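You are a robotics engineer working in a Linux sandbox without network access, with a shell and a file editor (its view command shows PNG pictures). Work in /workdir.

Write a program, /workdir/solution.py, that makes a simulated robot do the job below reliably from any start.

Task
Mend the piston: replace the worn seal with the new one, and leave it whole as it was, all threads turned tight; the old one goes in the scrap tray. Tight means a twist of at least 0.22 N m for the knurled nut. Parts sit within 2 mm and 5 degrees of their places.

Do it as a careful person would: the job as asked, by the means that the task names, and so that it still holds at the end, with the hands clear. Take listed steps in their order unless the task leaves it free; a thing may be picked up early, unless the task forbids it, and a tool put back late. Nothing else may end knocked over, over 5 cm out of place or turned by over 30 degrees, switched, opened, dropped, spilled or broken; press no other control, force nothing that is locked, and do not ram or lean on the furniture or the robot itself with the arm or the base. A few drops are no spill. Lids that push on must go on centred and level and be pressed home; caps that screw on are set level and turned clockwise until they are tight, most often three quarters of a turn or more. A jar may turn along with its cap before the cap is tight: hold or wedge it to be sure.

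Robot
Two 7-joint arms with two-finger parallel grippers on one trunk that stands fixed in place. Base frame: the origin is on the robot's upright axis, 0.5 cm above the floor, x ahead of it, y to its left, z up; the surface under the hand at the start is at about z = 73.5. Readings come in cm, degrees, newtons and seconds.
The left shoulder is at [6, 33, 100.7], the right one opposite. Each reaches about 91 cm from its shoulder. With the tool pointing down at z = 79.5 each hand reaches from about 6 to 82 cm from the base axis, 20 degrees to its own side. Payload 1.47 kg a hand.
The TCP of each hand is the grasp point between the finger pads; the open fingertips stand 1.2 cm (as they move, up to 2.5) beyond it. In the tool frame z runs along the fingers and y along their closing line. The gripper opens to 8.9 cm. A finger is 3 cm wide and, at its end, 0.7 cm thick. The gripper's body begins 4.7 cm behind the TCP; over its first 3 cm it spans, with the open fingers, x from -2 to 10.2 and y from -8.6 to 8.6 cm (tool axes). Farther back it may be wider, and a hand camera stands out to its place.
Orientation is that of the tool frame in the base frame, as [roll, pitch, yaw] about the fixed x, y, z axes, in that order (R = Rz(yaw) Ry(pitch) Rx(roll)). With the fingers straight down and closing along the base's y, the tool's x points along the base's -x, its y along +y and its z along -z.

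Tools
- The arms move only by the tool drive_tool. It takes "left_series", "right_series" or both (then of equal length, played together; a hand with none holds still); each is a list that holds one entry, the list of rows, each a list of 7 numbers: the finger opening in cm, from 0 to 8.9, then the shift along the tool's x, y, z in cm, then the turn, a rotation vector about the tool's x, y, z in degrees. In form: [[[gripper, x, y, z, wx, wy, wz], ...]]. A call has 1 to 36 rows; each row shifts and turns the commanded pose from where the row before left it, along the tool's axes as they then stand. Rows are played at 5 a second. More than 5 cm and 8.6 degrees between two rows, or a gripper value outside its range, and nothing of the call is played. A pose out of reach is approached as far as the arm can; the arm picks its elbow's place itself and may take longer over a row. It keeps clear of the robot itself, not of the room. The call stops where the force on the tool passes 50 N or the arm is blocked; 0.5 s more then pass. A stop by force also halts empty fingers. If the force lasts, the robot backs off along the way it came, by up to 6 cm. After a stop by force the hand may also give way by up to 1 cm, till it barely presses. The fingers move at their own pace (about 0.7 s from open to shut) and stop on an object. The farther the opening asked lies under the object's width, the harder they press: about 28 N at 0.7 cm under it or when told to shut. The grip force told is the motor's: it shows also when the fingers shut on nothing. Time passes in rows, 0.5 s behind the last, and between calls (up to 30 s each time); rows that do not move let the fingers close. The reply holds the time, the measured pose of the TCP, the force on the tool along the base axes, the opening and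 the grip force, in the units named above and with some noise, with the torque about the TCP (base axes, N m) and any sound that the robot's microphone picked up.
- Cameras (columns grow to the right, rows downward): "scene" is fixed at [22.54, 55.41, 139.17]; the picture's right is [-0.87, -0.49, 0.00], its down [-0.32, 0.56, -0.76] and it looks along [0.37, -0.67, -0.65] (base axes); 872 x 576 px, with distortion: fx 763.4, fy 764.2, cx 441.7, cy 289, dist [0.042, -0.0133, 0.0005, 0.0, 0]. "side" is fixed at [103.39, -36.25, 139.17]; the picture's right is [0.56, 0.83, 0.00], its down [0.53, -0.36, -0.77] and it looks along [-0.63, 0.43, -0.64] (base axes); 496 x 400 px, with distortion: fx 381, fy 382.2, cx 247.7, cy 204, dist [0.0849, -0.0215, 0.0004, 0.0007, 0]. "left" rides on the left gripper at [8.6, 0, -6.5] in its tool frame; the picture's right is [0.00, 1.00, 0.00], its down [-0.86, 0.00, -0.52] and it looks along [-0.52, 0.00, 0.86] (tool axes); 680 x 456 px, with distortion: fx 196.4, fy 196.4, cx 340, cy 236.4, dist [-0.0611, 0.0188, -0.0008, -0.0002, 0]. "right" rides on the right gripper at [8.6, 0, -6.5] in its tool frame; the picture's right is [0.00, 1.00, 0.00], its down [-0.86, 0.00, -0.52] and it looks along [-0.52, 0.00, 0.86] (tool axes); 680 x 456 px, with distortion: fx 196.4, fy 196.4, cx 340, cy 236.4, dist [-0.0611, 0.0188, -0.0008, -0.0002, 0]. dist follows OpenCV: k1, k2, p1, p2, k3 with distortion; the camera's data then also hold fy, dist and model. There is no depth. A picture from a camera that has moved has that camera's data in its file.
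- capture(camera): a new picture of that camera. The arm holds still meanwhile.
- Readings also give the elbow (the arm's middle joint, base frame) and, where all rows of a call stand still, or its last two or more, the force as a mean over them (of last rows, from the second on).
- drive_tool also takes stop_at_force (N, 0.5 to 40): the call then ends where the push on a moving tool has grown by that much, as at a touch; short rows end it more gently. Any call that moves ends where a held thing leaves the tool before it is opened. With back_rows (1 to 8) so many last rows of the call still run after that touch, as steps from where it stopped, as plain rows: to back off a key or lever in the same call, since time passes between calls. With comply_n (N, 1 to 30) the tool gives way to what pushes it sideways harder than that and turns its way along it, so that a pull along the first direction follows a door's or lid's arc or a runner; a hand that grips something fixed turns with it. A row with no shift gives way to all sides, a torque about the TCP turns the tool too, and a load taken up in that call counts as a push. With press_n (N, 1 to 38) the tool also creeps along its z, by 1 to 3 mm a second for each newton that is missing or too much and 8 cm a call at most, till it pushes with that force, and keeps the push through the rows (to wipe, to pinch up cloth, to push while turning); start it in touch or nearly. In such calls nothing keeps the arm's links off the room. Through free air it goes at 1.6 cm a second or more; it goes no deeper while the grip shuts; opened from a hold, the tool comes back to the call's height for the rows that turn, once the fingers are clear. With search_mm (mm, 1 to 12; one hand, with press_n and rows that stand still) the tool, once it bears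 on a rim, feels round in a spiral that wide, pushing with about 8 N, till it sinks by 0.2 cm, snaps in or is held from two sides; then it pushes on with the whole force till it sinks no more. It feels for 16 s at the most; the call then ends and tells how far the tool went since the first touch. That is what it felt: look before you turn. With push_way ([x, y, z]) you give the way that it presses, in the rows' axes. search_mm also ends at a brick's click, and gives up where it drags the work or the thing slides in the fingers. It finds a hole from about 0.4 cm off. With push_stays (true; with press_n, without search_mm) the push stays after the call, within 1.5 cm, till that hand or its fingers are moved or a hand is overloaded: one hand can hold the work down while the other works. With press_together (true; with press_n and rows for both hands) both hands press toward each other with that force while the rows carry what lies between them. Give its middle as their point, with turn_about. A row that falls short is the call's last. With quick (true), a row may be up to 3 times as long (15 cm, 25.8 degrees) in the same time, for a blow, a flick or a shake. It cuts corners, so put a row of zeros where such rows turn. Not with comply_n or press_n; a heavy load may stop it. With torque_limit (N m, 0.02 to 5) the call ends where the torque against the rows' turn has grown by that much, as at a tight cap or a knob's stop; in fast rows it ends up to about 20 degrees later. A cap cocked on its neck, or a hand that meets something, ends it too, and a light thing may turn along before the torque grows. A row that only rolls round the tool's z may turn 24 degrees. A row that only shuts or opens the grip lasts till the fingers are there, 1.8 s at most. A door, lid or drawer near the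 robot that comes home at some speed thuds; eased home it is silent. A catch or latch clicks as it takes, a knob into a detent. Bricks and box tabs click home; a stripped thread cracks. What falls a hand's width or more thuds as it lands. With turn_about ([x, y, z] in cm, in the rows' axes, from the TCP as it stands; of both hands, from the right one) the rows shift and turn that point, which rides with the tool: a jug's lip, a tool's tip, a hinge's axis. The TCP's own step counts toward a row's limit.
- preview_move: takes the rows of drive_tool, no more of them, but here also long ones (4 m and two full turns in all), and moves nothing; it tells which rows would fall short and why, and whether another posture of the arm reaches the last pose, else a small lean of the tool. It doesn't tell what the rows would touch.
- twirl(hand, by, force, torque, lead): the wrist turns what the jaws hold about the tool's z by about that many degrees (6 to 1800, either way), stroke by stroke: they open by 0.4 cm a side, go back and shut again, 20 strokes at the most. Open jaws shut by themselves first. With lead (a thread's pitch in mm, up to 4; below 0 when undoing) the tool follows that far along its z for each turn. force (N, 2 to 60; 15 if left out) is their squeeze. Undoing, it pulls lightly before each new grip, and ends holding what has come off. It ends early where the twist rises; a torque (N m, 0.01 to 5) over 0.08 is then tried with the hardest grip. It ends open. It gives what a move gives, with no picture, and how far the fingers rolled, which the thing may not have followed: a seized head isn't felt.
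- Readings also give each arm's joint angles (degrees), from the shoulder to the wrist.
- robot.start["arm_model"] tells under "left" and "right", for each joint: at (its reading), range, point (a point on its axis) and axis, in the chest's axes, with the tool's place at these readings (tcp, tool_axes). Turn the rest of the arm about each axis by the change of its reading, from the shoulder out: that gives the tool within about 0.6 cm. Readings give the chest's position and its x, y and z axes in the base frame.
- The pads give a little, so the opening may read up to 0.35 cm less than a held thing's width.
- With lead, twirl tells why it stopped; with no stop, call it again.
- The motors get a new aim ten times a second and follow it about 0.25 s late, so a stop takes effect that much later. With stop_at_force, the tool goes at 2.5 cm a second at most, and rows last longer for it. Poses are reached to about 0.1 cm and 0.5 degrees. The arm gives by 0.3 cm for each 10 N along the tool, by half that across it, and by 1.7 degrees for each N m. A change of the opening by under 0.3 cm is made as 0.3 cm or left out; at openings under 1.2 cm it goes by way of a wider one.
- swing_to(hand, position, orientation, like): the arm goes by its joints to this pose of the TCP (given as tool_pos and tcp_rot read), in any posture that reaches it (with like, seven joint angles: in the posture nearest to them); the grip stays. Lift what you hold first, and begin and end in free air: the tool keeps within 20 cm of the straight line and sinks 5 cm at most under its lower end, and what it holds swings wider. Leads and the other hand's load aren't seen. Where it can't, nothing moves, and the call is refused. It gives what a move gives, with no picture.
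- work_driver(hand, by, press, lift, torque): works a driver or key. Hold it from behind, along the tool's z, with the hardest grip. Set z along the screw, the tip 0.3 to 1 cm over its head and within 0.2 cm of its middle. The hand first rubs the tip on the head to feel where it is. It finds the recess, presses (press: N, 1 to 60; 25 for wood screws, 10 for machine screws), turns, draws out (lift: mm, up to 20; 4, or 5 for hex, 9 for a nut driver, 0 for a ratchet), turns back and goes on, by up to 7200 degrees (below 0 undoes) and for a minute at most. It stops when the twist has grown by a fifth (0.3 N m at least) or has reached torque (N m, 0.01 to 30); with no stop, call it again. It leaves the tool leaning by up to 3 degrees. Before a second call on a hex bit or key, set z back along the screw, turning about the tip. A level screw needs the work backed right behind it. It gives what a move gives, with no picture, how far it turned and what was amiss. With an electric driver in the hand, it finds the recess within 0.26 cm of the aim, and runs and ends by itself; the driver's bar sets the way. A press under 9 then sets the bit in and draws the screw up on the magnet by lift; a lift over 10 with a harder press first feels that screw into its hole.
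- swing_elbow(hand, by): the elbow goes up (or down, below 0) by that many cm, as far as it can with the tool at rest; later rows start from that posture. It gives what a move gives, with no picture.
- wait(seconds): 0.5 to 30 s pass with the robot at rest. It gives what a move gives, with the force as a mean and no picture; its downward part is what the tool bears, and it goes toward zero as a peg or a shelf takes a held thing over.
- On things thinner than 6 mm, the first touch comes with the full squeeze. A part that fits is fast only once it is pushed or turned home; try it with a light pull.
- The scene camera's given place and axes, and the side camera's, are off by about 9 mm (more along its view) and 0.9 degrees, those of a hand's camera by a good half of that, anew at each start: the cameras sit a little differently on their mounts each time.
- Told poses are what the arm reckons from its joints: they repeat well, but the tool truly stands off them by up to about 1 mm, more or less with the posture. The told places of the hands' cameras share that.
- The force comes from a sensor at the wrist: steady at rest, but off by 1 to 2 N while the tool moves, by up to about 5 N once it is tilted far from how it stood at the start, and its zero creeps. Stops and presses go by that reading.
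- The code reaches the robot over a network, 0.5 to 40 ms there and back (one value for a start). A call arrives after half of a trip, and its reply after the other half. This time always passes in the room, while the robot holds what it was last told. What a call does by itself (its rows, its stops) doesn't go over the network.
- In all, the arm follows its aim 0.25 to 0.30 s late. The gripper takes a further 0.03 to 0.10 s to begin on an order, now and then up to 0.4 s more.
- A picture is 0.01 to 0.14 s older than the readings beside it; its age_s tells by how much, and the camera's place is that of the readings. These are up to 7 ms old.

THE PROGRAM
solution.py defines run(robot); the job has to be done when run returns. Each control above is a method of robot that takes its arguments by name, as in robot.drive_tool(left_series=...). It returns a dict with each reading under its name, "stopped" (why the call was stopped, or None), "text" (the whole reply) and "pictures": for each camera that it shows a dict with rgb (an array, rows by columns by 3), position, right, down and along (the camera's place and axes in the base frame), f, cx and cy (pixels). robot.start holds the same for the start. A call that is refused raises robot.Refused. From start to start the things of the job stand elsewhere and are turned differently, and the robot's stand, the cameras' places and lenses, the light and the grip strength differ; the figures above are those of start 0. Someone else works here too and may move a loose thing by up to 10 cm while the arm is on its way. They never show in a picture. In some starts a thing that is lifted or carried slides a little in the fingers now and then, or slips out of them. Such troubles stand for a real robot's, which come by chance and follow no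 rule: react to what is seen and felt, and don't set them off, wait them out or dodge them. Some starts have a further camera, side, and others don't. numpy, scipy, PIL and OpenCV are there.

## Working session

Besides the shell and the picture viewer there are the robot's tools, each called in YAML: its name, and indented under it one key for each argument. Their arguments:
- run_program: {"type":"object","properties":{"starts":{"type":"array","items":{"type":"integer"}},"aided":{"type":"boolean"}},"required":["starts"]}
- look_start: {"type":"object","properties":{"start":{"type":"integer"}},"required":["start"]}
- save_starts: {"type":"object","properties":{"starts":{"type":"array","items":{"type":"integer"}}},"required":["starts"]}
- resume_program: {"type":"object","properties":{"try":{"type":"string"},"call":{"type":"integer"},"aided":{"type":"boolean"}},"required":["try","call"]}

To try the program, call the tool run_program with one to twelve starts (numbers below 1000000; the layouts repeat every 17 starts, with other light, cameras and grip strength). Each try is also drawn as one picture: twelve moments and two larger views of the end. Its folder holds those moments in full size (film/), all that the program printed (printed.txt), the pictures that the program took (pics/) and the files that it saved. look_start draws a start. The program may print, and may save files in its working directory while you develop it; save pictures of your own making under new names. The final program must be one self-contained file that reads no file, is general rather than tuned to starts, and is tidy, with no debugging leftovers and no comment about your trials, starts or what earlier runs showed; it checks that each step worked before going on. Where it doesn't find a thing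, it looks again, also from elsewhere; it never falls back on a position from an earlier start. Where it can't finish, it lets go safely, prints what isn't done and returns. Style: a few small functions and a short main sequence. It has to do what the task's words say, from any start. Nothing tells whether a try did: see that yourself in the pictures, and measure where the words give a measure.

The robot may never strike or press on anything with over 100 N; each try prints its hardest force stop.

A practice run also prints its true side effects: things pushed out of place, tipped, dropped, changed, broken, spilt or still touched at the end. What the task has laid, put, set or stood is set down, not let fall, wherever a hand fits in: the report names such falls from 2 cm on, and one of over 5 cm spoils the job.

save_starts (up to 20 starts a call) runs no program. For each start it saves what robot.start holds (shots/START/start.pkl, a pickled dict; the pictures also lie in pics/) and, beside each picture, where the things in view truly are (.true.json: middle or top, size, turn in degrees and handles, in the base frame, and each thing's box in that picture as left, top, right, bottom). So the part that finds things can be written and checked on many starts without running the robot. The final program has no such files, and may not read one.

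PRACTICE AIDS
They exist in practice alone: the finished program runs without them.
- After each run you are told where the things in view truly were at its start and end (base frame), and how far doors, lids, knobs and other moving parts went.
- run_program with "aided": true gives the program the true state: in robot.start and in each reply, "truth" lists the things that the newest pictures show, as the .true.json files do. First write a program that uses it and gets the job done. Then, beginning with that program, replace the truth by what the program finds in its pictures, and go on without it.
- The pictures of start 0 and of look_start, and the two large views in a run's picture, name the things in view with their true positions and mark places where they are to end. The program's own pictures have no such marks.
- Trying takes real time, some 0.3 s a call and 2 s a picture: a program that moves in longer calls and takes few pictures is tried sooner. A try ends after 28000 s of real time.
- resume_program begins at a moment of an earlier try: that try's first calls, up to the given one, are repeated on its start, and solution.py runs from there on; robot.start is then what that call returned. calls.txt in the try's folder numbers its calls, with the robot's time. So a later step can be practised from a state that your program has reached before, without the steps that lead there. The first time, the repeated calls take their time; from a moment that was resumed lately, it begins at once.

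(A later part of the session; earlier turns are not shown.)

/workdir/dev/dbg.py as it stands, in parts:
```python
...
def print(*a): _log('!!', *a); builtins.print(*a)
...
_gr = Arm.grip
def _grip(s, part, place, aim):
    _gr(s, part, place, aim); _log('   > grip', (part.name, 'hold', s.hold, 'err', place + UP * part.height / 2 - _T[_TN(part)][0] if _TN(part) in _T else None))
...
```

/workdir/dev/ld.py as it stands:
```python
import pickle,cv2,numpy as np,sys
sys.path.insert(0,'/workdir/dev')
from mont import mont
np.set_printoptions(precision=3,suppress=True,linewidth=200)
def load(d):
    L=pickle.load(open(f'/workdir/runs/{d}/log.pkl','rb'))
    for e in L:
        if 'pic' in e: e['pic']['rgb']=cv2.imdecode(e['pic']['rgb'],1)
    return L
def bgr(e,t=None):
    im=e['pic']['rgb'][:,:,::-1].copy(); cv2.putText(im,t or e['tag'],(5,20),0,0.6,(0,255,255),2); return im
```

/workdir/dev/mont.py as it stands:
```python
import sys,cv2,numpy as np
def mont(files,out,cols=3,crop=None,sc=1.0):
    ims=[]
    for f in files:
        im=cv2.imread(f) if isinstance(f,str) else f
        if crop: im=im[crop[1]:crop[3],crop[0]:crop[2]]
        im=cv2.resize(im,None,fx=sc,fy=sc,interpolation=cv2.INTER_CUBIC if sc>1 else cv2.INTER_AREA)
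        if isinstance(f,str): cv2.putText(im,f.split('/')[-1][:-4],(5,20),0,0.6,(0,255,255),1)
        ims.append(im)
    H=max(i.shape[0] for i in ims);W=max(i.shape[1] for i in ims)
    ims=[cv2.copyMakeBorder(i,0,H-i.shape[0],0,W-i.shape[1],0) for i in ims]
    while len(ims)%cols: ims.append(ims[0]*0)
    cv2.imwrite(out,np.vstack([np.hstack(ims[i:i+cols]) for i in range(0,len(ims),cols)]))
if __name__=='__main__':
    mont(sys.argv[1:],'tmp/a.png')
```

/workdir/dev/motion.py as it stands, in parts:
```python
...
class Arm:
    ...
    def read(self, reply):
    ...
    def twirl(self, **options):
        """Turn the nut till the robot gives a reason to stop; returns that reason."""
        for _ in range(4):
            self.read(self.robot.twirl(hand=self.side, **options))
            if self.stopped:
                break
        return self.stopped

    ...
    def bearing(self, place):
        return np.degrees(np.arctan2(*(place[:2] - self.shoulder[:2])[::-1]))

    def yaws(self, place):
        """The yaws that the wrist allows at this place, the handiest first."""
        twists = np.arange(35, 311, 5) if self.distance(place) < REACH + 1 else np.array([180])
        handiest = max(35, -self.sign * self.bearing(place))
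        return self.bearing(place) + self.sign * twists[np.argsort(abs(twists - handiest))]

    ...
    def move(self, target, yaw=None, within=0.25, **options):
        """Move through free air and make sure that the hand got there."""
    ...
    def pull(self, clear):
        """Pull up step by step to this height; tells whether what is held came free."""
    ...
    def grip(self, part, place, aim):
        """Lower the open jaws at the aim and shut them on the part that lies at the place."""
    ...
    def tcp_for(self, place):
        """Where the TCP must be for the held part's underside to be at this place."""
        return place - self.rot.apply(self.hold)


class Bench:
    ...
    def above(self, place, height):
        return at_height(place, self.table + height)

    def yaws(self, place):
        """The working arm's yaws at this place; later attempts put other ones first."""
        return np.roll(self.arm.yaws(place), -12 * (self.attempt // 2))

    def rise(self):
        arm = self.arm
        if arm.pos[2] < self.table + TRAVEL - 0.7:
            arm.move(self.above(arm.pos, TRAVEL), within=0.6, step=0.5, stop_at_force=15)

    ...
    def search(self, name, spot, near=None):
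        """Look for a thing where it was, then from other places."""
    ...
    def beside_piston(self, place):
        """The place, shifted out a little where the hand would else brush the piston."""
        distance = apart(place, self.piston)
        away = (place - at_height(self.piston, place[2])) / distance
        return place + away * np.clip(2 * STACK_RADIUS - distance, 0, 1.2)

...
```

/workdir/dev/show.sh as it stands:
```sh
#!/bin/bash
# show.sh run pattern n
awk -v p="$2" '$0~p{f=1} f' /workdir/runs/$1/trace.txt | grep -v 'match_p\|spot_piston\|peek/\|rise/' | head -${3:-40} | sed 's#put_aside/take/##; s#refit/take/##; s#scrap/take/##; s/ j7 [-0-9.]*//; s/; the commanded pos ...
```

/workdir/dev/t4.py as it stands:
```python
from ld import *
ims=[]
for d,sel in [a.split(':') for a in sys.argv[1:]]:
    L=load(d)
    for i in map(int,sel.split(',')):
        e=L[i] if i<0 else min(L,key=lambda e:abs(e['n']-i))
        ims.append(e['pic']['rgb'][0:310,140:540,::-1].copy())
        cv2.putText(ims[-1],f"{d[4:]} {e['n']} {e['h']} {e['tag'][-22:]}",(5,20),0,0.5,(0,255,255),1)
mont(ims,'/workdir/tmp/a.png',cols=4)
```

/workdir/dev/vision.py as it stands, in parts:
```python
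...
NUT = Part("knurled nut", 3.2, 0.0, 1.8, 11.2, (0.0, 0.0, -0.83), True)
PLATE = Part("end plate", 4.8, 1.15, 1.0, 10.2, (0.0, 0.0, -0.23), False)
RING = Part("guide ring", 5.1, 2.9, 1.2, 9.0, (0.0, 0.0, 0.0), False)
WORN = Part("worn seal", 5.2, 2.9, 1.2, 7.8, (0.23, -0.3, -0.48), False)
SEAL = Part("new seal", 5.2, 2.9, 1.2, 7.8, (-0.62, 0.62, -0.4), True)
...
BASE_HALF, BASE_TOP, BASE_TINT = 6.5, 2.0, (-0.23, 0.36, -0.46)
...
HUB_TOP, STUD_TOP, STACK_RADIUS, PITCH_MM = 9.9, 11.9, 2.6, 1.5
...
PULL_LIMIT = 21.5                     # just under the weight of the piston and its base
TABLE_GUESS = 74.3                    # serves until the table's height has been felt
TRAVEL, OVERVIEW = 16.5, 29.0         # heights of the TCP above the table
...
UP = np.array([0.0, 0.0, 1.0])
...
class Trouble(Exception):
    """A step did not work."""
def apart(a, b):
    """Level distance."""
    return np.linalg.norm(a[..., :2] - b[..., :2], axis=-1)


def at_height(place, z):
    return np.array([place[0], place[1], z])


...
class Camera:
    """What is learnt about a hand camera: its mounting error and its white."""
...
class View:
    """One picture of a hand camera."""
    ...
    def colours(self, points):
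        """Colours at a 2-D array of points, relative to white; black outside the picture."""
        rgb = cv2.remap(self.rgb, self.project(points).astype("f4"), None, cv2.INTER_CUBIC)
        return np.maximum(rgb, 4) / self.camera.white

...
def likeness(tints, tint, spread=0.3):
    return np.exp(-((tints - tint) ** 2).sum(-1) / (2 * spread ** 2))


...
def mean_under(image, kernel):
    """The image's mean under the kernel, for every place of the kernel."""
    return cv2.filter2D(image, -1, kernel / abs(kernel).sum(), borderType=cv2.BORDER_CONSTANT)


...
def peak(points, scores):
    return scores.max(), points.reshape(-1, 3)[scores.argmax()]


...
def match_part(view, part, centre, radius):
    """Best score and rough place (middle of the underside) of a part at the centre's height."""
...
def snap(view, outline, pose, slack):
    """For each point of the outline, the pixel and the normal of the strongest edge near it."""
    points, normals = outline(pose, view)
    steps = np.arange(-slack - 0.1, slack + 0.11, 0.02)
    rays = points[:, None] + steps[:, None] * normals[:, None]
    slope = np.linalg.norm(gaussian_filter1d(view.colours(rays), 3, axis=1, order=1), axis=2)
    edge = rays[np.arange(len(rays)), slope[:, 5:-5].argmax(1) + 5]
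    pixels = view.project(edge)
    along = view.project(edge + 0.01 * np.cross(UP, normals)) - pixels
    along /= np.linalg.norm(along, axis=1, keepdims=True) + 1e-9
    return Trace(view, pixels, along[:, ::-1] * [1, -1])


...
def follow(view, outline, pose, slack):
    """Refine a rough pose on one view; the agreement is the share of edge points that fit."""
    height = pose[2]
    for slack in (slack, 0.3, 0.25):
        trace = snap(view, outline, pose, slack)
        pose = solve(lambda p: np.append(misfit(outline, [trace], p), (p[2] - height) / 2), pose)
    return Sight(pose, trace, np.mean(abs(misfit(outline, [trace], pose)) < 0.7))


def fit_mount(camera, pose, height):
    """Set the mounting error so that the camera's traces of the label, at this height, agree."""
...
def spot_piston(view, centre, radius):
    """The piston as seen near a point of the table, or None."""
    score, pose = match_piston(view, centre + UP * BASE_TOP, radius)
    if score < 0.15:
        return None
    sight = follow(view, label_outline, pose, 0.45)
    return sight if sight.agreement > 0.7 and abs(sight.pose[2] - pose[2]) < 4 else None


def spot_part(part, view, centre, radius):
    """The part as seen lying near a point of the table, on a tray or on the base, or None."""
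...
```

View /workdir/runs/020_start2/film.png

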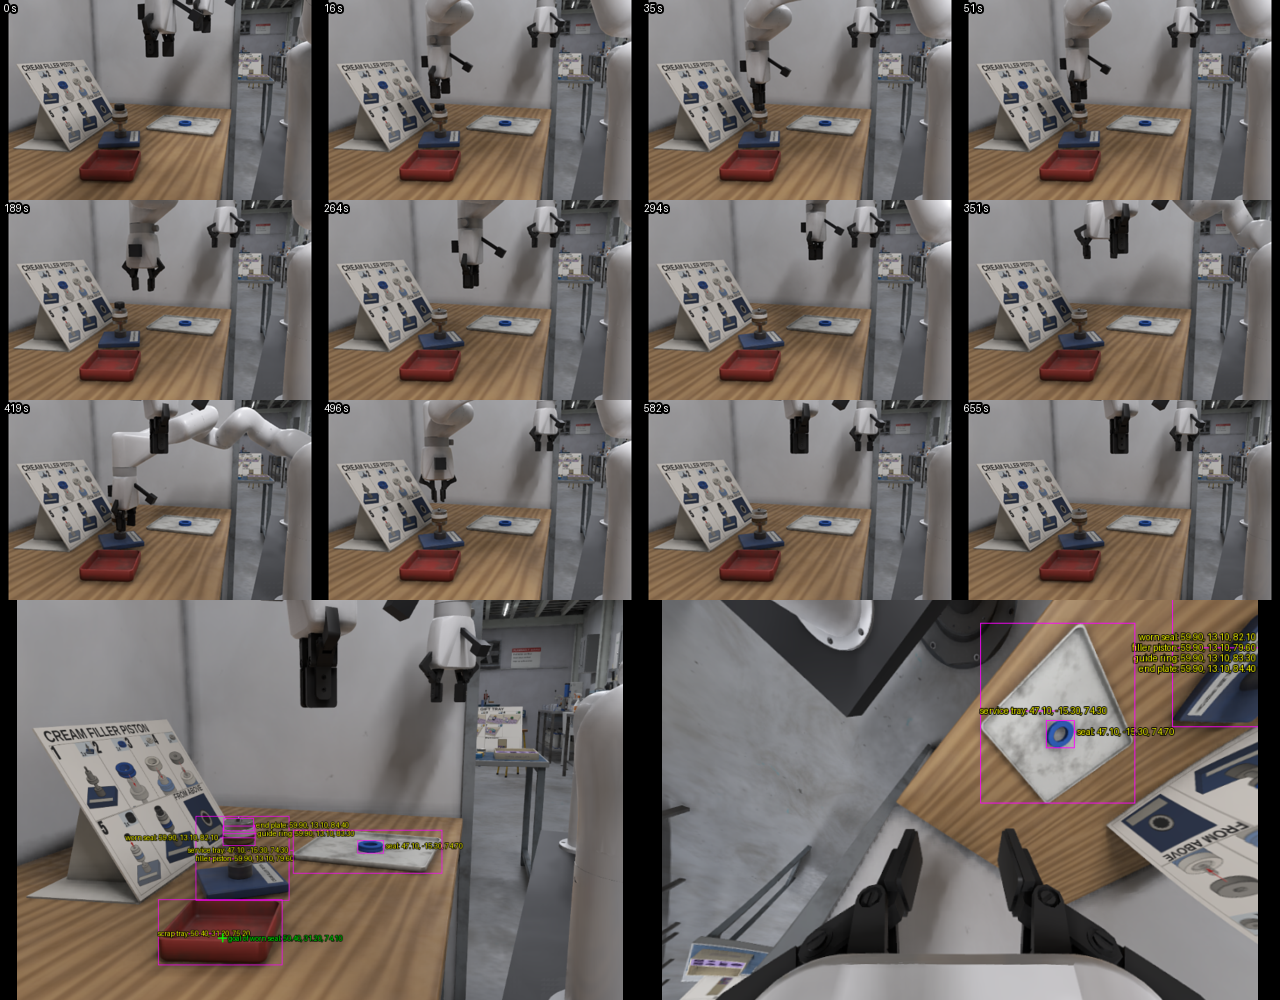

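```bash
cd /workdir && grep 'spot_piston\|fit_mount\|feel_top ' runs/020_start8/trace.txt | cut -c1-130 | head -30; awk '/INJECT \(.end/{f=1} f' runs/020_start8/trace.txt | grep 'spot_part\|grip/desc' | cut -c1-170 | head -12; cd dev; python t4.py 020_start8:30,51,69,90
```

```text
   > spot_piston ('', (array([ 55.66,   5.45,  74.03, 189.11]), 1.0))
   > spot_piston ('', (array([ 55.61,   5.31,  76.02, 189.01]), 0.92))
   > spot_piston ('', (array([ 55.61,   5.56,  75.95, 189.25]), 0.88))
   > spot_piston ('', (array([ 55.18,   6.01,  77.26, 189.11]), 0.98))
   > spot_piston ('', (array([ 55.12,   5.4 ,  75.81, 189.3 ]), 0.98))
   > spot_piston ('', None)
   > fit_mount (array([-0.15,  0.15, -0.35, -0.74, -0.3 ,  1.76]), np.float64(0.82))
   > spot_piston ('', (array([ 55.82,   5.14,  76.45, 187.51]), 0.96))
   > spot_piston ('', (array([ 56.2 ,   5.47,  74.42, 187.37]), 1.0))
   > feel_top knurled nut -1.33 axis err [ 0.4  -0.43]
   > fit_mount (array([-0.16, -0.53,  0.79, -0.73, -0.29,  1.75]), np.float64(0.82))
   > spot_piston ('', (array([ 55.9 ,   5.12,  74.99, 187.41]), 0.73))
   > feel_top knurled nut 0.01 axis err [ 0.1  -0.78]
   > spot_piston ('', (array([ 55.88,   5.1 ,  75.  , 187.75]), 0.92))
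   > feel_top knurled nut 0.59 axis err [ 0.08 -0.8 ]
   > spot_piston ('', (array([ 54.89,   5.15,  74.97, 201.79]), 0.79))
   > feel_top end plate 0.02 axis err [ 0.29 -0.65]
   > spot_piston ('', (array([ 54.75,   5.16,  74.91, 201.73]), 0.88))
   > feel_top end plate -0.71 axis err [ 0.15 -0.64]
   > spot_piston ('', (array([ 54.72,   5.16,  74.91, 201.75]), 0.9))
   > feel_top end plate -0.72 axis err [ 0.12 -0.64]
   > spot_piston ('', (array([ 54.74,   5.18,  74.91, 201.86]), 0.94))
   > feel_top end plate -0.75 axis err [ 0.14 -0.62]
   > spot_piston ('', (array([ 54.73,   5.12,  74.92, 201.63]), 0.85))
   > feel_top end plate -0.75 axis err [ 0.13 -0.68]
   > spot_piston ('', (array([ 54.73,   5.14,  74.93, 201.72]), 0.88))
   > feel_top end plate -0.76 axis err [ 0.13 -0.66]
   > spot_piston ('', (array([ 54.73,   5.13,  74.92, 201.8 ]), 0.85))
   > feel_top end plate -0.75 axis err [ 0.13 -0.67]
   > spot_piston ('', (array([ 54.75,   5.15,  74.89, 201.72]), 0.92))
   > spot_part ('end plate', (array([56.44, -8.27, 71.03]), 0.98))
   > spot_part ('end plate', (array([56.83, -8.23, 70.86]), 0.92))
   > spot_part ('end plate', None)
   > spot_part ('end plate', (array([56.79, -8.21, 70.78]), 0.93))
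   > spot_part ('end plate', None)
114 339.4 put_aside/take/pick_up/grip/descend r [56.84, -8.27, 76.01] [179.8, 0.1, -74.0] F [-0.6, 0.1, 0.1] Tz 0.01 w 7.06 gf 0.2 j7 96.4 row 11 (right hand): touch
115 340.3 put_aside/take/pick_up/grip/descend/nudge r [56.84, -8.27, 76.0] [179.8, 0.1, -74.0] F [-0.4, 0.8, 2.6] Tz -0.01 w 7.06 gf 0.7 j7 96.3 
   > spot_part ('end plate', (array([56.79, -8.22, 70.76]), 0.92))
   > spot_part ('end plate', None)
131 385.0 put_aside/take/pick_up/grip/descend r [56.82, -8.24, 76.02] [179.6, -0.1, -74.0] F [-1.0, -0.3, 0.4] Tz 0.0 w 7.06 gf 0.8 j7 93.0 row 11 (right hand): touch
132 386.0 put_aside/take/pick_up/grip/descend/nudge r [56.82, -8.23, 76.02] [179.7, -0.1, -74.0] F [0.0, -0.9, 2.6] Tz 0.03 w 7.06 gf 0.5 j7 93.0 
   > spot_part ('end plate', (array([56.25, -8.22, 71.92]), 0.65))
```

View /workdir/tmp/a.png

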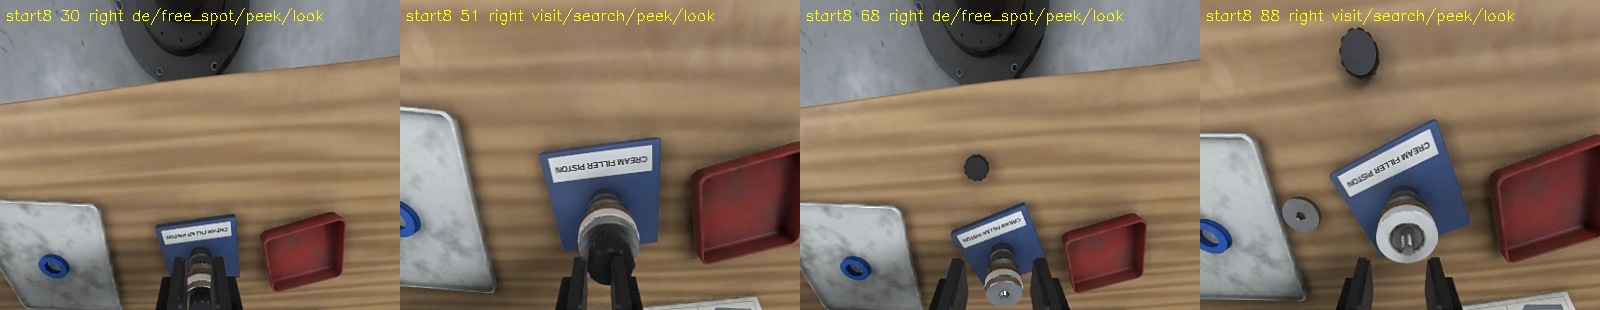

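```bash
cd /workdir && sed -n 1,34p runs/020_start8/trace.txt | sed 's/survey.//' | cut -c1-250; grep -h fit_mount runs/01[0-9]*/trace.txt runs/020*/trace.txt | sed 's/.*float64(//; s/))//' | cut -c1-4 | sort | uniq -c | tr '\n' ' '; cd dev; python - <<'E'
from ld import *
L=load('020_start8')
ims=[bgr(e,str(e['n']))[:330] for e in L if 'calibrate/peek' in e['tag']]
mont(ims,'/workdir/tmp/a.png',cols=2)
E
```

```text
      {'filler piston': ([55.8, 5.9, 78.9], -81.0, 0), 'seal': ([58.9, -21.7, 74.0], -94.0, 0), 'guide ring': ([55.8, 5.9, 82.6], -81.0, 0), 'end plate': ([55.8, 5.9, 83.7], -81.0, 0), 'knurled nut': ([55.8, 5.9, 85.1], -81.0, 0), 'worn seal': ([55.8
1 1.4 park/move l [35.04, 24.8, 104.29] [179.9, 0.0, 180.0] F [0.0, 0.0, -0.1] Tz 0.0 w 8.89 gf 0.0 j7 -149.4 
2 2.7 park l [35.98, 33.0, 106.3] [-179.8, -0.1, -139.8] F [-0.1, 0.0, -0.4] Tz 0.0 w 8.89 gf 0.1 j7 -129.8 
3 4.0 park/move r [33.71, -13.19, 109.47] [-179.9, 0.0, 180.0] F [-0.4, -0.1, 0.0] Tz 0.0 w 8.89 gf 0.0 j7 -138.1 
4 5.4 park r [35.95, -33.07, 106.3] [179.8, 0.0, 140.0] F [-0.2, -0.2, 0.3] Tz 0.0 w 8.89 gf 0.0 j7 -130.0 
5 8.2 search/peek/move r [58.02, -7.93, 103.22] [-179.7, -0.3, 170.8] F [-0.5, 0.0, -0.4] Tz 0.01 w 8.89 gf 0.0 j7 -147.0 
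      {'piston leaflet': ([85.8, 14.8, 86.3], -82.0, 0)}
   > match_piston 0.36
   > spot_piston ('', (array([ 55.66,   5.45,  74.03, 189.11]), 1.0))
7 11.1 choose_arm/calibrate/search/peek/move r [55.76, 5.54, 90.88] [179.9, 0.1, 177.5] F [-0.1, 0.0, 0.1] Tz 0.01 w 8.89 gf 0.2 j7 -140.6 
   > match_piston 0.31
   > spot_piston ('', (array([ 55.61,   5.31,  76.02, 189.01]), 0.92))
9 15.4 choose_arm/calibrate/peek/move r [49.94, -1.94, 90.73] [179.8, 0.1, 80.1] F [-0.4, 0.0, -0.1] Tz 0.0 w 8.89 gf 0.1 j7 -49.7 
   > match_piston 0.34
   > spot_piston ('', (array([ 55.61,   5.56,  75.95, 189.25]), 0.88))
11 18.7 choose_arm/calibrate/peek/move r [53.3, 9.9, 103.26] [180.0, 0.0, 149.6] F [-0.6, 0.0, -0.2] Tz 0.0 w 8.89 gf 0.0 j7 -109.2 
   > match_piston 0.41
   > spot_piston ('', (array([ 55.18,   6.01,  77.26, 189.11]), 0.98))
13 20.9 choose_arm/calibrate/peek/move r [51.25, -2.41, 90.77] [179.9, -0.1, -175.2] F [-0.3, 0.2, 0.0] Tz 0.01 w 8.89 gf 0.1 j7 -152.2 
   > match_piston 0.28
   > spot_piston ('', (array([ 55.12,   5.4 ,  75.81, 189.3 ]), 0.98))
15 22.8 choose_arm/calibrate/peek/move r [58.57, 5.89, 90.86] [-180.0, 0.2, -170.0] F [-0.6, -0.1, 0.0] Tz 0.0 w 8.89 gf 0.0 j7 -154.4 
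   > match_piston 0.31
   > spot_piston ('', None)
   > fit_mount (array([-0.15,  0.15, -0.35, -0.74, -0.3 ,  1.76]), np.float64(0.82))
17 24.6 choose_arm/calibrate/visit_piston/visit/search/peek/move r [55.59, 5.31, 90.82] [179.7, -0.3, 177.5] F [-0.5, 0.2, -0.1] Tz 0.0 w 8.89 gf 0.0 j7 -142.5 
   > match_piston 0.34
   > spot_piston ('', (array([ 55.82,   5.14,  76.45, 187.51]), 0.96))
19 26.2 feel_top/visit_piston/visit/search/peek/move r [55.81, 5.16, 90.77] [-179.6, 0.1, -177.7] F [-0.4, -0.1, -0.1] Tz 0.01 w 1.56 gf 0.0 j7 -146.6 
   > match_piston 0.31
   > spot_piston ('', (array([ 56.2 ,   5.47,  74.42, 187.37]), 1.0))
21 27.8 feel_top/travel/move r [56.16, 5.42, 90.78] [-180.0, 0.3, -177.3] F [-0.5, -0.1, 0.0] Tz 0.0 w 1.56 gf 0.0 j7 -147.2 
22 30.5 feel_top/descend r [56.17, 5.46, 88.47] [-180.0, 0.2, -177.3] F [-0.5, 0.0, 0.9] Tz 0.01 w 1.56 gf 0.0 j7 -147.1 row 11 (right hand): touch
23 31.5 feel_top/descend/nudge r [56.17, 5.46, 88.47] [179.9, 0.3, -177.3] F [-1.2, -0.6, 3.2] Tz 0.01 w 1.56 gf 0.1 j7 -147.2 
      2 0.82       2 0.94       5 0.99      80 1.0 
```

View /workdir/tmp/a.png

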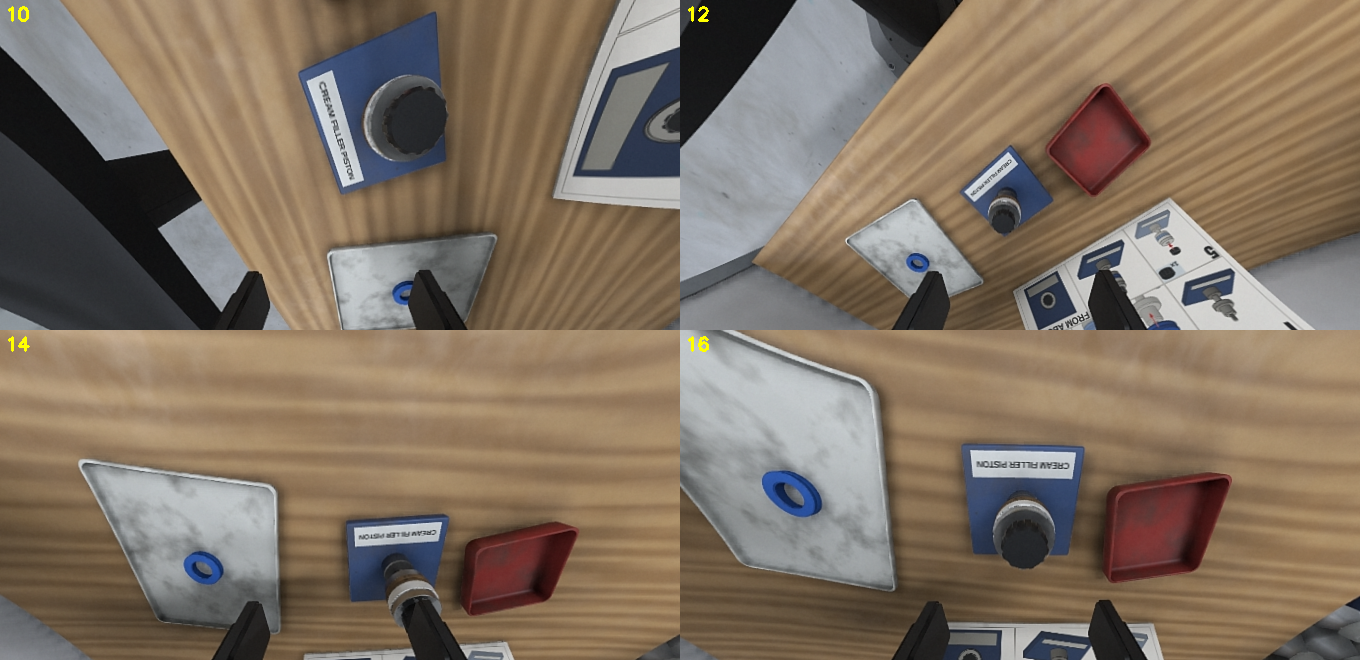

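```bash
cd /workdir/dev && nproc && cat > t5.py <<'E'
import sys,glob,pickle,os
os.environ['OMP_NUM_THREADS']='1'; os.environ['OPENBLAS_NUM_THREADS']='1'
from ld import *
from vision import *
from multiprocessing import Pool
cv2.setNumThreads(1)
def sets():
    out={}
    for d in sorted(glob.glob('/workdir/runs/0[1-9]*')):
        if not os.path.exists(d+'/log.pkl') or os.path.basename(d)[:3] in('012','013','014'): continue
        L=pickle.load(open(d+'/log.pkl','rb'))
        for h in('left','right'):
            c=[e for e in L if e.get('h')==h and 'calibrate/peek' in e['tag']][:4]
            if len(c)<4: continue
            f=[e for e in L if e.get('h')==h and e['n']>c[-1]['n'] and 'pic' in e][:1]
            if 'filler piston' not in c[0]['truth']: continue
            out[d.split('start')[1],h]=c+f
    return out
def one(a):
    key,es=a
    for e in es: e['pic']['rgb']=cv2.imdecode(e['pic']['rgb'],1)
    T=np.array(es[0]['truth']['filler piston'][0]); tab=T[2]-5.95
    res=[]
    for dz in(-2,-1.2,0,1.2,2):
        cam=Camera(); g=tab+dz
        S=[spot_piston(View(e['pic'],cam),at_height(T+.13,g),3) for e in es[:4]]
        cam.traces=[s.trace for s in S if s]
        if len(cam.traces)<3: res.append((len(cam.traces),0,9)); continue
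        pose=[s for s in S if s][0].pose
        fit_mount(cam,pose,g+2); ag=fit_mount(cam,pose,tab+2)
        s=spot_piston(View(es[4]['pic'],cam),at_height(T+.13,tab),3)
        res.append((len(cam.traces),ag,apart(s.pose,T) if s else 9))
    return key,res
if __name__=='__main__':
    R=Pool(4).map(one,list(sets().items()))
    A=np.array([r for k,r in R]); print(A.shape)
    print('views<4',(A[...,0]<4).sum(0),'ag<.95',(A[...,1]<.95).sum(0),'err>.2',(A[...,2]>.2).sum(0),'med',np.median(A[...,2],0),'max ok',A[...,2][A[...,1]>.95].max())
    for k,r in R:
        if any(n<4 or a<.95 or e>.2 for n,a,e in r) and len(sys.argv)>1: print(k,' | '.join(f'{n} {a:.2f} {e:.2f}' for n,a,e in r))
E
time python t5.py
```

```text
2
(42, 5, 3)
views<4 [ 8  1  0  5 23] ag<.95 [17  2  0 16 36] err>.2 [16  1  0  7 27] med [0.124 0.062 0.061 0.078 0.493] max ok 0.633282974339452
real	3m7.305s
user	6m1.516s
sys	0m2.941s
```

```bash
cd /workdir/dev && python - <<'E'
p='vision.py'; s=open(p).read()
a='''    slope = np.linalg.norm(gaussian_filter1d(view.colours(rays), 3, axis=1, order=1), axis=2)
    edge = rays[np.arange(len(rays)), slope[:, 5:-5].argmax(1) + 5]
'''
b='''    slopes = gaussian_filter1d(view.colours(rays), 3, axis=1, order=1)
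    strength = -slopes.sum(2) if outline is label_outline else np.linalg.norm(slopes, axis=2)
    edge = rays[np.arange(len(rays)), strength[:, 5:-5].argmax(1) + 5]
'''
assert a in s; s=s.replace(a,b)
s=s.replace('''    """For each point of the outline, the pixel and the normal of the strongest edge near it."""''','''    """For each point of the outline, the pixel and the normal of the strongest edge near it.
    The label's edges go from light to dark; a part's may go either way."""''')
open(p,'w').write(s)
t=open('t5.py').read()
t=t.replace("def one(a):\n","""import vision
_mp=vision.match_piston; _C={}
def mp(view,centre,radius):
    k=(tuple(np.round(view.picture['position'],2)),round(centre[2],2))
    if k not in _C: _C[k]=_mp(view,centre,radius)
    return _C[k][0],_C[k][1].copy()
vision.match_piston=mp
def one(a):
    fn=f'/workdir/tmp/c_{a[0][0]}_{a[0][1]}.pkl'; _C.clear()
    if os.path.exists(fn): _C.update(pickle.load(open(fn,'rb')))
    r=one_(a); pickle.dump(_C,open(fn,'wb')); return r
def one_(a):
""").replace('Pool(4)','Pool(2)')
open('t5.py','w').write(t)
E
time python t5.py
```

```text
(42, 5, 3)
views<4 [22  3  0  3 17] ag<.95 [15  2  0  8 31] err>.2 [15  4  2  7 24] med [0.114 0.063 0.062 0.076 0.507] max ok 9.0
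real	2m51.462s
user	4m52.567s
sys	0m2.781s
```

```bash
cd /workdir/dev && sed -i 's/sight = follow(view, label_outline, pose, 0.45)/sight = follow(view, label_outline, pose, 1.0)/' vision.py && time python t5.py v
```

```text
(42, 5, 3)
views<4 [1 0 0 0 3] ag<.95 [1 0 0 0 9] err>.2 [1 0 0 0 3] med [0.061 0.059 0.06  0.061 0.065] max ok 0.1645000863028421
('16', 'right') 4 1.00 0.02 | 4 1.00 0.02 | 4 1.00 0.02 | 4 1.00 0.02 | 4 0.90 0.04
('20', 'left') 4 1.00 0.15 | 4 1.00 0.15 | 4 1.00 0.15 | 4 1.00 0.15 | 3 0.94 0.16
('23', 'right') 4 1.00 0.02 | 4 1.00 0.02 | 4 1.00 0.02 | 4 1.00 0.02 | 3 0.90 0.26
('25', 'left') 4 1.00 0.06 | 4 1.00 0.05 | 4 1.00 0.06 | 4 0.96 0.06 | 3 0.95 0.01
('23', 'left') 2 0.00 9.00 | 4 1.00 0.05 | 4 1.00 0.05 | 4 1.00 0.05 | 4 1.00 0.05
('1', 'left') 4 1.00 0.09 | 4 1.00 0.09 | 4 1.00 0.10 | 4 1.00 0.09 | 4 0.91 0.10
('1', 'right') 4 1.00 0.06 | 4 1.00 0.06 | 4 1.00 0.06 | 4 1.00 0.06 | 4 0.91 0.07
('11', 'left') 4 1.00 0.08 | 4 1.00 0.08 | 4 1.00 0.08 | 4 1.00 0.08 | 4 0.84 0.37
('2', 'right') 4 1.00 0.08 | 4 1.00 0.07 | 4 1.00 0.07 | 4 1.00 0.07 | 4 0.90 0.08
('8', 'right') 4 1.00 0.05 | 4 1.00 0.05 | 4 1.00 0.04 | 4 1.00 0.05 | 4 0.81 0.45
real	0m31.357s
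user	0m50.556s
sys	0m2.612s
```

```bash
cd /workdir/dev && cp vision.py /tmp/v0.py && sed -i 's/    for slack in (slack, 0.3, 0.25):/    for slack in (slack, 0.6 * slack, 0.3, 0.25):/' vision.py && python t5.py v; sed -i 's/label_outline, pose, 1.0)/label_outline, pose, 1.3)/' vision.py && python t5.py v; sed -i 's/strength = -slopes.sum(2) if/strength = slopes @ (-2, -1, 1) if/' vision.py && python t5.py v
```

```text
(42, 5, 3)
views<4 [1 0 0 0 3] ag<.95 [1 0 0 0 1] err>.2 [1 0 0 0 0] med [0.06  0.058 0.059 0.061 0.061] max ok 0.1686768177101849
('16', 'right') 4 1.00 0.02 | 4 1.00 0.02 | 4 1.00 0.02 | 4 1.00 0.02 | 3 1.00 0.03
('23', 'right') 4 1.00 0.02 | 4 1.00 0.02 | 4 1.00 0.02 | 4 1.00 0.02 | 3 1.00 0.02
('25', 'left') 4 1.00 0.06 | 4 1.00 0.05 | 4 1.00 0.06 | 4 1.00 0.06 | 3 1.00 0.07
('23', 'left') 2 0.00 9.00 | 4 1.00 0.05 | 4 1.00 0.05 | 4 1.00 0.05 | 4 1.00 0.05
('2', 'right') 4 1.00 0.07 | 4 1.00 0.07 | 4 1.00 0.07 | 4 1.00 0.07 | 4 0.95 0.08
(42, 5, 3)
views<4 [0 0 0 0 2] ag<.95 [0 0 0 0 0] err>.2 [0 0 0 0 0] med [0.059 0.058 0.061 0.06  0.061] max ok 0.16867681831170023
('23', 'right') 4 1.00 0.02 | 4 1.00 0.02 | 4 1.00 0.02 | 4 1.00 0.02 | 3 1.00 0.05
('25', 'left') 4 1.00 0.06 | 4 1.00 0.05 | 4 1.00 0.06 | 4 1.00 0.06 | 3 1.00 0.10
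(42, 5, 3)
views<4 [0 0 0 0 2] ag<.95 [0 0 0 0 0] err>.2 [0 0 0 0 0] med [0.06  0.059 0.058 0.059 0.062] max ok 0.1623031868002205
('23', 'right') 4 1.00 0.02 | 4 1.00 0.02 | 4 1.00 0.02 | 4 1.00 0.02 | 3 1.00 0.05
('25', 'left') 4 1.00 0.06 | 4 1.00 0.06 | 4 1.00 0.06 | 4 1.00 0.06 | 3 1.00 0.09
```

```bash
cd /workdir && sed -i 's/strength = slopes @ (-2, -1, 1) if/strength = -slopes.sum(2) if/; s/^TABLE_GUESS = 74.3 /TABLE_GUESS = 73.8 /' dev/vision.py && dev/show.sh 019_start6 '^420 ' 18 190; dev/show.sh 020_start11 'Trouble: the end plate' 200 190 | grep -B6 -A22 'Trouble: the new seal'
```

```text
420 990.6 refit/set_down/descend r [43.34, 14.98, 75.44] [-179.8, -0.1, -178.2] F [-0.5, -0.8, 0.5] Tz -0.01 w 4.88 gf 26.5 row 11 (right hand): touch
421 991.5 refit/set_down/descend/nudge r [43.36, 14.99, 75.56] [-179.9, -0.1, -178.1] F [-0.3, -0.4, 0.7] Tz -0.03 w 3.52 gf 0.1 row 1 (right hand): the held thing left the tool
!! Trouble: the new seal is not in the fingers.
422 993.1 empty_hand/set_jaws r [43.36, 15.0, 75.56] [-179.9, -0.1, -178.1] F [-0.5, -0.4, -0.6] Tz -0.02 w 6.6 gf 0.1 
   > spot_part ('new seal', None)
   > spot_part ('new seal', None)
   > spot_part ('new seal', None)
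   > spot_part ('new seal', None)
   > spot_part ('new seal', None)
   > spot_part ('new seal', None)
!! Trouble: the new seal is nowhere to be seen.
   > spot_part ('new seal', None)
   > spot_part ('new seal', None)
   > spot_part ('new seal', None)
   > spot_part ('new seal', None)
   > spot_part ('new seal', None)
   > spot_part ('new seal', None)
!! Trouble: the new seal is nowhere to be seen.
   > spot_part ('new seal', (array([ 72.73, -21.01,  73.94]), 0.91))
184 508.0 pick_up/hover/travel/move r [72.78, -20.96, 90.02] [-179.7, -0.1, 155.1] F [-0.3, 0.4, -0.1] Tz 0.01 w 7.41 gf 0.0 
185 512.6 pick_up/descend r [72.76, -20.97, 81.08] [-179.7, -0.1, 155.0] F [-0.2, 0.4, -0.1] Tz 0.01 w 7.41 gf 0.0 
   > spot_part ('new seal', (array([ 72.8 , -21.07,  73.86]), 0.91))
187 515.6 pick_up/grip/descend r [72.78, -21.03, 76.35] [-179.7, -0.1, 155.0] F [0.0, 0.3, -0.2] Tz 0.0 w 7.41 gf 0.1 
188 517.2 pick_up/grip/set_jaws r [72.78, -21.01, 76.38] [-179.8, 0.0, 155.1] F [0.1, 0.9, 0.5] Tz 0.01 w 3.5 gf 0.8 
!! Trouble: the new seal is not in the fingers.
189 518.5 empty_hand/set_jaws r [72.79, -21.01, 76.38] [-179.8, 0.0, 155.1] F [0.0, 0.7, -0.1] Tz 0.0 w 6.61 gf 0.0 
      {'seal': ([78.1, -25.2, 74.5], -68.0, 0)}
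   > spot_part ('new seal', (array([ 78.36, -25.36,  73.5 ]), 1.0))
   > spot_part ('new seal', (array([ 78.01, -25.13,  73.82]), 0.85))
195 533.1 pick_up/hover/travel/move r [77.97, -25.13, 90.02] [-179.9, -6.1, 6.2] F [-0.4, 0.4, -0.1] Tz 0.01 w 7.41 gf 0.1 
196 537.7 pick_up/descend r [78.1, -25.05, 81.03] [-179.9, -6.1, 6.2] F [0.1, 0.9, 0.0] Tz -0.01 w 7.41 gf 0.1 
   > spot_part ('new seal', (array([ 78.04, -25.13,  73.92]), 0.86))
198 540.7 pick_up/grip/descend r [77.79, -25.23, 76.45] [-179.9, -6.1, 6.2] F [-0.1, 0.6, -0.2] Tz -0.01 w 7.41 gf 0.0 
199 542.8 pick_up/grip/set_jaws r [77.76, -25.19, 76.54] [-179.9, -6.8, 6.2] F [-0.1, 0.5, 2.3] Tz -0.01 w 4.29 gf 26.2 
   > grip ('new seal', 'hold', array([-0.02, -0.  ,  2.56]), 'err', array([-0.07,  0.07,  0.  ]))
      {'seal': ([51.1, 4.4, 93.0], 104.0, 7)}
204 560.3 refit/set_down/hover/travel/move r [50.98, -2.34, 90.02] [-179.8, -0.5, 179.9] F [0.2, 0.4, -0.3] Tz 0.0 w 4.29 gf 26.0 
205 566.3 refit/set_down/descend r [50.96, -2.39, 77.82] [-179.8, -0.5, 179.9] F [-0.1, 0.3, -0.4] Tz 0.0 w 4.29 gf 25.7 
206 568.4 refit/set_down/descend r [50.97, -2.28, 76.39] [-179.8, -0.5, 179.9] F [0.0, 0.3, -0.3] Tz 0.0 w 4.29 gf 25.3 row 8 (right hand): touch
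207 569.4 refit/set_down/descend/nudge r [50.99, -2.28, 76.38] [-179.9, -0.7, -180.0] F [-1.4, -0.8, 3.8] Tz 0.04 w 4.29 gf 25.4 
208 571.4 refit/set_down/set_jaws r [50.98, -2.27, 76.39] [-179.8, -0.6, 179.9] F [-0.3, 0.3, -0.4] Tz 0.01 w 6.19 gf 0.1 
210 579.5 choose_arm/park/move r [46.52, -5.08, 96.51] [180.0, -0.3, 179.6] F [0.1, 0.4, -0.1] Tz 0.01 w 6.19 gf 0.1 
211 581.0 choose_arm/park r [35.99, -33.07, 105.51] [179.6, 0.0, 139.9] F [0.0, 0.1, -0.3] Tz 0.01 w 6.19 gf 0.1 
      {'seal': ([50.9, -2.3, 74.1], 105.0, 0)}
   > spot_part ('new seal', (array([51.03, -2.33, 73.42]), 0.94))
214 585.5 pick_up/hover/travel/move l [51.07, -2.3, 90.05] [-179.8, 0.1, -178.2] F [0.0, -0.3, -0.1] Tz 0.02 w 7.37 gf 0.0 
215 590.3 pick_up/descend l [51.13, -2.27, 81.1] [-179.8, 0.1, -178.2] F [0.2, 0.1, -0.4] Tz 0.02 w 7.37 gf 0.0 
```

```bash
cd /workdir && grep -h -B1 "> grip ('new seal'" runs/0[12]*/trace.txt | grep -o ' w [0-9.]* gf [0-9.]*' | sort | tr '\n' ';'; echo; grep -h -B1 "> grip ('worn seal'" runs/0[12]*/trace.txt | grep -o ' w [0-9.]* gf [0-9.]*' | sort | sed -n '1p;2p;3p;$p' | tr '\n' ';'; cd dev; cat > t6.py <<'E'
import sys,glob,pickle,os
os.environ['OMP_NUM_THREADS']='1'
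from ld import *
from vision import *
from multiprocessing import Pool
cv2.setNumThreads(1)
def one(d):
    L=load(os.path.basename(d)); out=[]
    es=[e for e in L if 'pic' in e and 'cam' in e and e['pic']['position'][2]>e['table']+26 and e['n']>20 and 'calibrate' not in e['tag']]
    for e in es[:5]:
        cam=Camera(); cam.mount,cam.white=e['cam']; v=View(e['pic'],cam); c=at_height(e['read'][e['h']+'_tool_pos'],e['table']+0.2)
        for p in (NUT,PLATE,RING,WORN,SEAL):
            t=e['truth'].get('seal' if p is SEAL else p.name)
            if not t: continue
            t=np.array(t[0]); lying=t[2]<e['table']+3.5
            s,pl=match_part(v,p,c,34)
            out.append((p.name,'hit' if apart(pl,t)<1.5 and lying else 'false',round(float(s),2),d[-8:],e['n'],pl[:2].round(0),lying))
    return out
if __name__=='__main__':
    R=sum(Pool(2).map(one,sorted(glob.glob('/workdir/runs/01[016]*'))),[]); pickle.dump(R,open('/workdir/tmp/R.pkl','wb'))
    for p in (NUT,PLATE,RING,WORN,SEAL):
        for k in('hit','false'):
            s=np.array([r[2] for r in R if r[:2]==(p.name,k)])
            if len(s): print(p.name,k,len(s),np.percentile(s,[0,10,50,90,100]))
E
time python t6.py
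```

```text
 w 4.2 gf 25.1; w 4.25 gf 24.6; w 4.29 gf 26.2; w 4.35 gf 20.2; w 4.35 gf 23.2; w 4.37 gf 21.8; w 4.37 gf 22.3; w 4.37 gf 22.8; w 4.37 gf 22.8; w 4.37 gf 23.0; w 4.4 gf 23.5; w 4.4 gf 23.5; w 4.4 gf 23.8; w 4.4 gf 23.9; w 4.42 gf 22.7; w 4.43 gf 24.2; w 4.43 gf 24.5; w 4.43 gf 25.0; w 4.44 gf 23.3; w 4.44 gf 24.0; w 4.44 gf 25.2; w 4.47 gf 23.4; w 4.47 gf 26.4; w 4.48 gf 23.8; w 4.48 gf 24.6; w 4.48 gf 25.3; w 4.48 gf 25.8; w 4.48 gf 26.0; w 4.48 gf 26.2; w 4.49 gf 24.0; w 4.51 gf 26.0; w 4.51 gf 26.3; w 4.52 gf 25.8; w 4.52 gf 26.9; w 4.53 gf 24.9; w 4.56 gf 26.0; w 4.59 gf 26.9; w 4.64 gf 27.5; w 4.76 gf 27.3; w 4.8 gf 27.8;
 w 4.03 gf 15.0; w 4.08 gf 14.8; w 4.13 gf 16.4; w 5.21 gf 28.7;knurled nut hit 26 [0.6   1.125 1.32  1.425 1.44 ]
knurled nut false 39 [0.35  0.468 0.61  1.082 1.19 ]
end plate hit 12 [1.01  1.062 1.275 1.366 1.44 ]
end plate false 53 [0.2   0.212 0.26  0.35  0.43 ]
guide ring false 65 [0.19  0.204 0.26  0.34  0.38 ]
worn seal false 65 [0.19  0.23  0.28  0.346 0.41 ]
new seal hit 65 [0.77  0.944 1.26  1.386 1.43 ]
real	0m26.610s
user	0m47.949s
sys	0m0.709s
```

```bash
cd /workdir && for d in runs/0[12]*; do grep -h 'scrap.*\(set_down/desc\|pull/nudge\)' $d/trace.txt | grep -o ' w [0-9.]* gf [0-9.]*' | sort | head -1; done | sort | tr '\n' ';'; python - <<'E'
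import pickle
R=pickle.load(open('/workdir/tmp/R.pkl','rb'))
print()
print([r[2:] for r in R if r[0]=='knurled nut' and r[1]=='false' and r[6] and r[2]>.5])
print([r[2:] for r in R if r[1]=='hit' and r[2]<.95])
E
```

```text
 w 3.47 gf 0.1; w 4.39 gf 23.1; w 4.43 gf 23.6; w 4.43 gf 24.2; w 4.44 gf 23.7; w 4.44 gf 24.7; w 4.45 gf 23.0; w 4.47 gf 24.1; w 5.04 gf 27.8; w 5.07 gf 27.5; w 5.09 gf 27.5; w 5.13 gf 27.4; w 5.16 gf 27.7; w 5.16 gf 28.0; w 5.17 gf 27.6; w 5.17 gf 27.9; w 5.19 gf 27.5; w 5.19 gf 27.5; w 5.2 gf 27.2; w 5.2 gf 27.3; w 5.2 gf 27.4; w 5.2 gf 27.4; w 5.2 gf 27.6; w 5.21 gf 27.5; w 5.21 gf 27.6; w 5.21 gf 27.6; w 5.21 gf 27.6; w 5.21 gf 27.7;
[]
[(0.6, '_start12', 63, array([49.,  8.]), np.True_), (0.79, '_start12', 81, array([49.,  8.]), np.True_), (0.87, '_start28', 45, array([ 73., -21.]), np.True_), (0.9, '_start17', 30, array([ 58., -19.]), np.True_), (0.82, '_start17', 50, array([ 58., -19.]), np.True_), (0.77, '_start17', 68, array([ 58., -19.]), np.True_), (0.8, '_start25', 30, array([ 59., -22.]), np.True_), (0.83, '_start25', 50, array([ 59., -22.]), np.True_), (0.86, '_start25', 64, array([ 59., -22.]), np.True_)]grep: runs/012_start16/trace.txt: No such file or directory
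grep: runs/013_start16/trace.txt: No such file or directory
grep: runs/014_start16/trace.txt: No such file or directory
```

```bash
cd /workdir && cat > dev/ed.py <<'E'
class F:
    def __init__(s,p): s.p='/workdir/dev/'+p; s.s=open(s.p).read()
    def __call__(s,a,b,n=1):
        assert s.s.count(a)==n,(s.s.count(a),a)
        s.s=s.s.replace(a,b); open(s.p,'w').write(s.s)
E
cd dev && python - <<'E'
from ed import F
v=F('vision.py'); m=F('motion.py')
v('''def match_part(view, part, centre, radius):
    """Best score and rough place (middle of the underside) of a part at the centre's height."""''','''def match_part(view, part, centre, radius, piston):
    """Best score and rough place (middle of the underside) of a part that lies off the piston,
    at the centre's height."""''')
v('''    return peak(points - lift, roundness * mean_under(likeness(tints, part.tint, 0.2), face))
''','''    scores = roundness * mean_under(likeness(tints, part.tint, 0.2), face)
    return peak(points - lift, scores * (apart(points, piston) > STACK_RADIUS))
''')
v('''def spot_part(part, view, centre, radius):
    """The part as seen lying near a point of the table, on a tray or on the base, or None."""
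    matches = [match_part(view, part, centre + UP * z, radius) for z in (0.2, 1.1, BASE_TOP)]
    score, place = max(matches, key=lambda match: match[0])
    if score < 0.65:
''','''def spot_part(part, piston, view, centre, radius):
    """The part as seen lying near a point of the table, on a tray or on the base, or None.
    Any dark round patch looks rather like the nut, so that needs a better score."""
    score, place = max((match_part(view, part, centre + UP * floor, radius, piston)
                        for floor in (0.2, 1.1, BASE_TOP)), key=lambda match: match[0])
    if score < (0.6 if part is not NUT else 0.65 if radius < 15 else 0.85):
''')
m("self.width < self.held.width - 1.2","self.width < self.held.width - 1.4")
m('''            if turned and np.linalg.norm(target - self.pos) < within:
                return
''','''            if self.stopped or (turned and np.linalg.norm(target - self.pos) < within):
                break
''')
m('''    def pull(self, clear):
        """Pull up step by step to this height; tells whether what is held came free."""''','''    def pull(self, force, clear):
        """Pull up step by step, with up to this force, to this height; tells whether what is
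        held came free."""''')
m("if pull > PULL_LIMIT or","if pull > force or")
m('''    def grip(self, part, place, aim):
        """Lower the open jaws at the aim and shut them on the part that lies at the place."""''','''    def grip(self, part, place, aim, short=0.4):
        """Lower the open jaws at the aim, or to this much short of it, and shut them on the part
        whose underside is at the place."""''')
m("self.pos[2] > target[2] + 0.4:\n            raise Trouble(f\"the fingers","self.pos[2] > target[2] + short:\n            raise Trouble(f\"the fingers")
m('''    def travel(self, place, yaw=None):
        """Go above the place; the tool leans out only on the arm's own side."""
''','''    def cross(self, target, yaw, within):
        """Rise and go over to the target; after a trouble, an empty hand feels its way there."""
        self.rise()
        care = {"stop_at_force": 10} if self.attempt and not self.arm.held else {}
        self.arm.move(target, yaw, within, **care)

    def travel(self, place, yaw):
        """Go above the place; the tool leans out only on the arm's own side."""
''')
m('''        self.rise()
        arm.move(self.above(place, TRAVEL), arm.yaws(place)[0] if yaw is None else yaw)
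''','''        self.cross(self.above(place, TRAVEL), yaw, within=0.25)
''')
m('''        self.rise()
        arm.move(stand, arm.yaws(place)[0] if yaw is None else yaw, within=1)
''','''        self.cross(stand, arm.yaws(stand)[0] if yaw is None else yaw, within=1)
''')
m("    bench.travel(home)\n","    bench.travel(home, arm.yaws(home)[0])\n")
m('''                break
            near = sight.pose
        return sight
''','''                return sight
            near = sight.pose
        raise Trouble(f"the {name} is not seen from close by")
''')
m('''        if len(camera.traces) < 3 or fit_mount(camera, pose, self.table + BASE_TOP) < 0.8:
''','''        needed = 0.95 - 0.02 * self.attempt
        if not all(sights) or fit_mount(camera, pose, self.table + BASE_TOP) < needed:
''')
m("            yaw = arm.bearing(label) + arm.sign * twist\n","            yaw = arm.bearing(label) + arm.sign * (twist + 3 * self.attempt)\n")
m("partial(spot_part, part)\n        arm.jaws","partial(spot_part, part, self.piston)\n        arm.jaws")
m("arm.grip(part, place, self.beside_piston(place))","arm.grip(part, place, self.beside_piston(place), short=0.4 if self.attempt < 4 else 1.5)")
m('''    def visit(self, name''','''    def locate(self, part, near=None):
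        spot = partial(spot_part, part, self.piston)
        self.places[part] = self.search(part.name, spot, near).pose

    def visit(self, name''')
m("    bench.places[SEAL] = bench.search(SEAL.name, partial(spot_part, SEAL)).pose\n","    bench.locate(SEAL)\n")
m("    bench.places[part] = bench.search(part.name, partial(spot_part, part), bench.scrap).pose\n","    bench.locate(part, bench.scrap)\n")
m('''def take_off(bench, part):''','''def work_loose(arm, seated):
    """Free the held part from the piston; tells whether that worked."""
    if arm.held is NUT:
        already_off = not seated and arm.pull(4, arm.pos[2] + 0.6)
        return already_off or "off its thread" in arm.twirl(by=-1800, force=40, lead=-PITCH_MM)
    return arm.held in (PLATE, RING) or arm.pull(PULL_LIMIT, arm.pos[2] + arm.held.height)


def take_off(bench, part):''')
m('''    if part is NUT:
        loose = "off its thread" in arm.twirl(by=-1800, force=40, lead=-PITCH_MM)
    else:
        loose = part in (PLATE, RING) or arm.pull(arm.tcp_for(bench.above(place, HUB_TOP - 1))[2])
    if not loose:
''','''    if not work_loose(arm, seated=lift < HOME):
''')
m("    return lift < 0.25\n","    return lift < HOME\n")
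m("first_touch > home[2] + 0.25:","first_touch > home[2] + HOME:")
m(".get(part, 8))) > 0.25 or",".get(part, 8))) > HOME or")
v('''TABLE_GUESS = 73.8''','''HOME = 0.25                           # a part is home if it is felt this near its seat
TABLE_GUESS = 73.8''')
d=F('dbg.py')
d("def _grip(s, part, place, aim):\n    _gr(s, part, place, aim);","def _grip(s, part, place, aim, **k):\n    _gr(s, part, place, aim, **k);")
E
cd .. && cat dev/vision.py dev/motion.py > solution.py && python -m py_compile solution.py && awk 'length>100' solution.py
```

```text
(no output)
```

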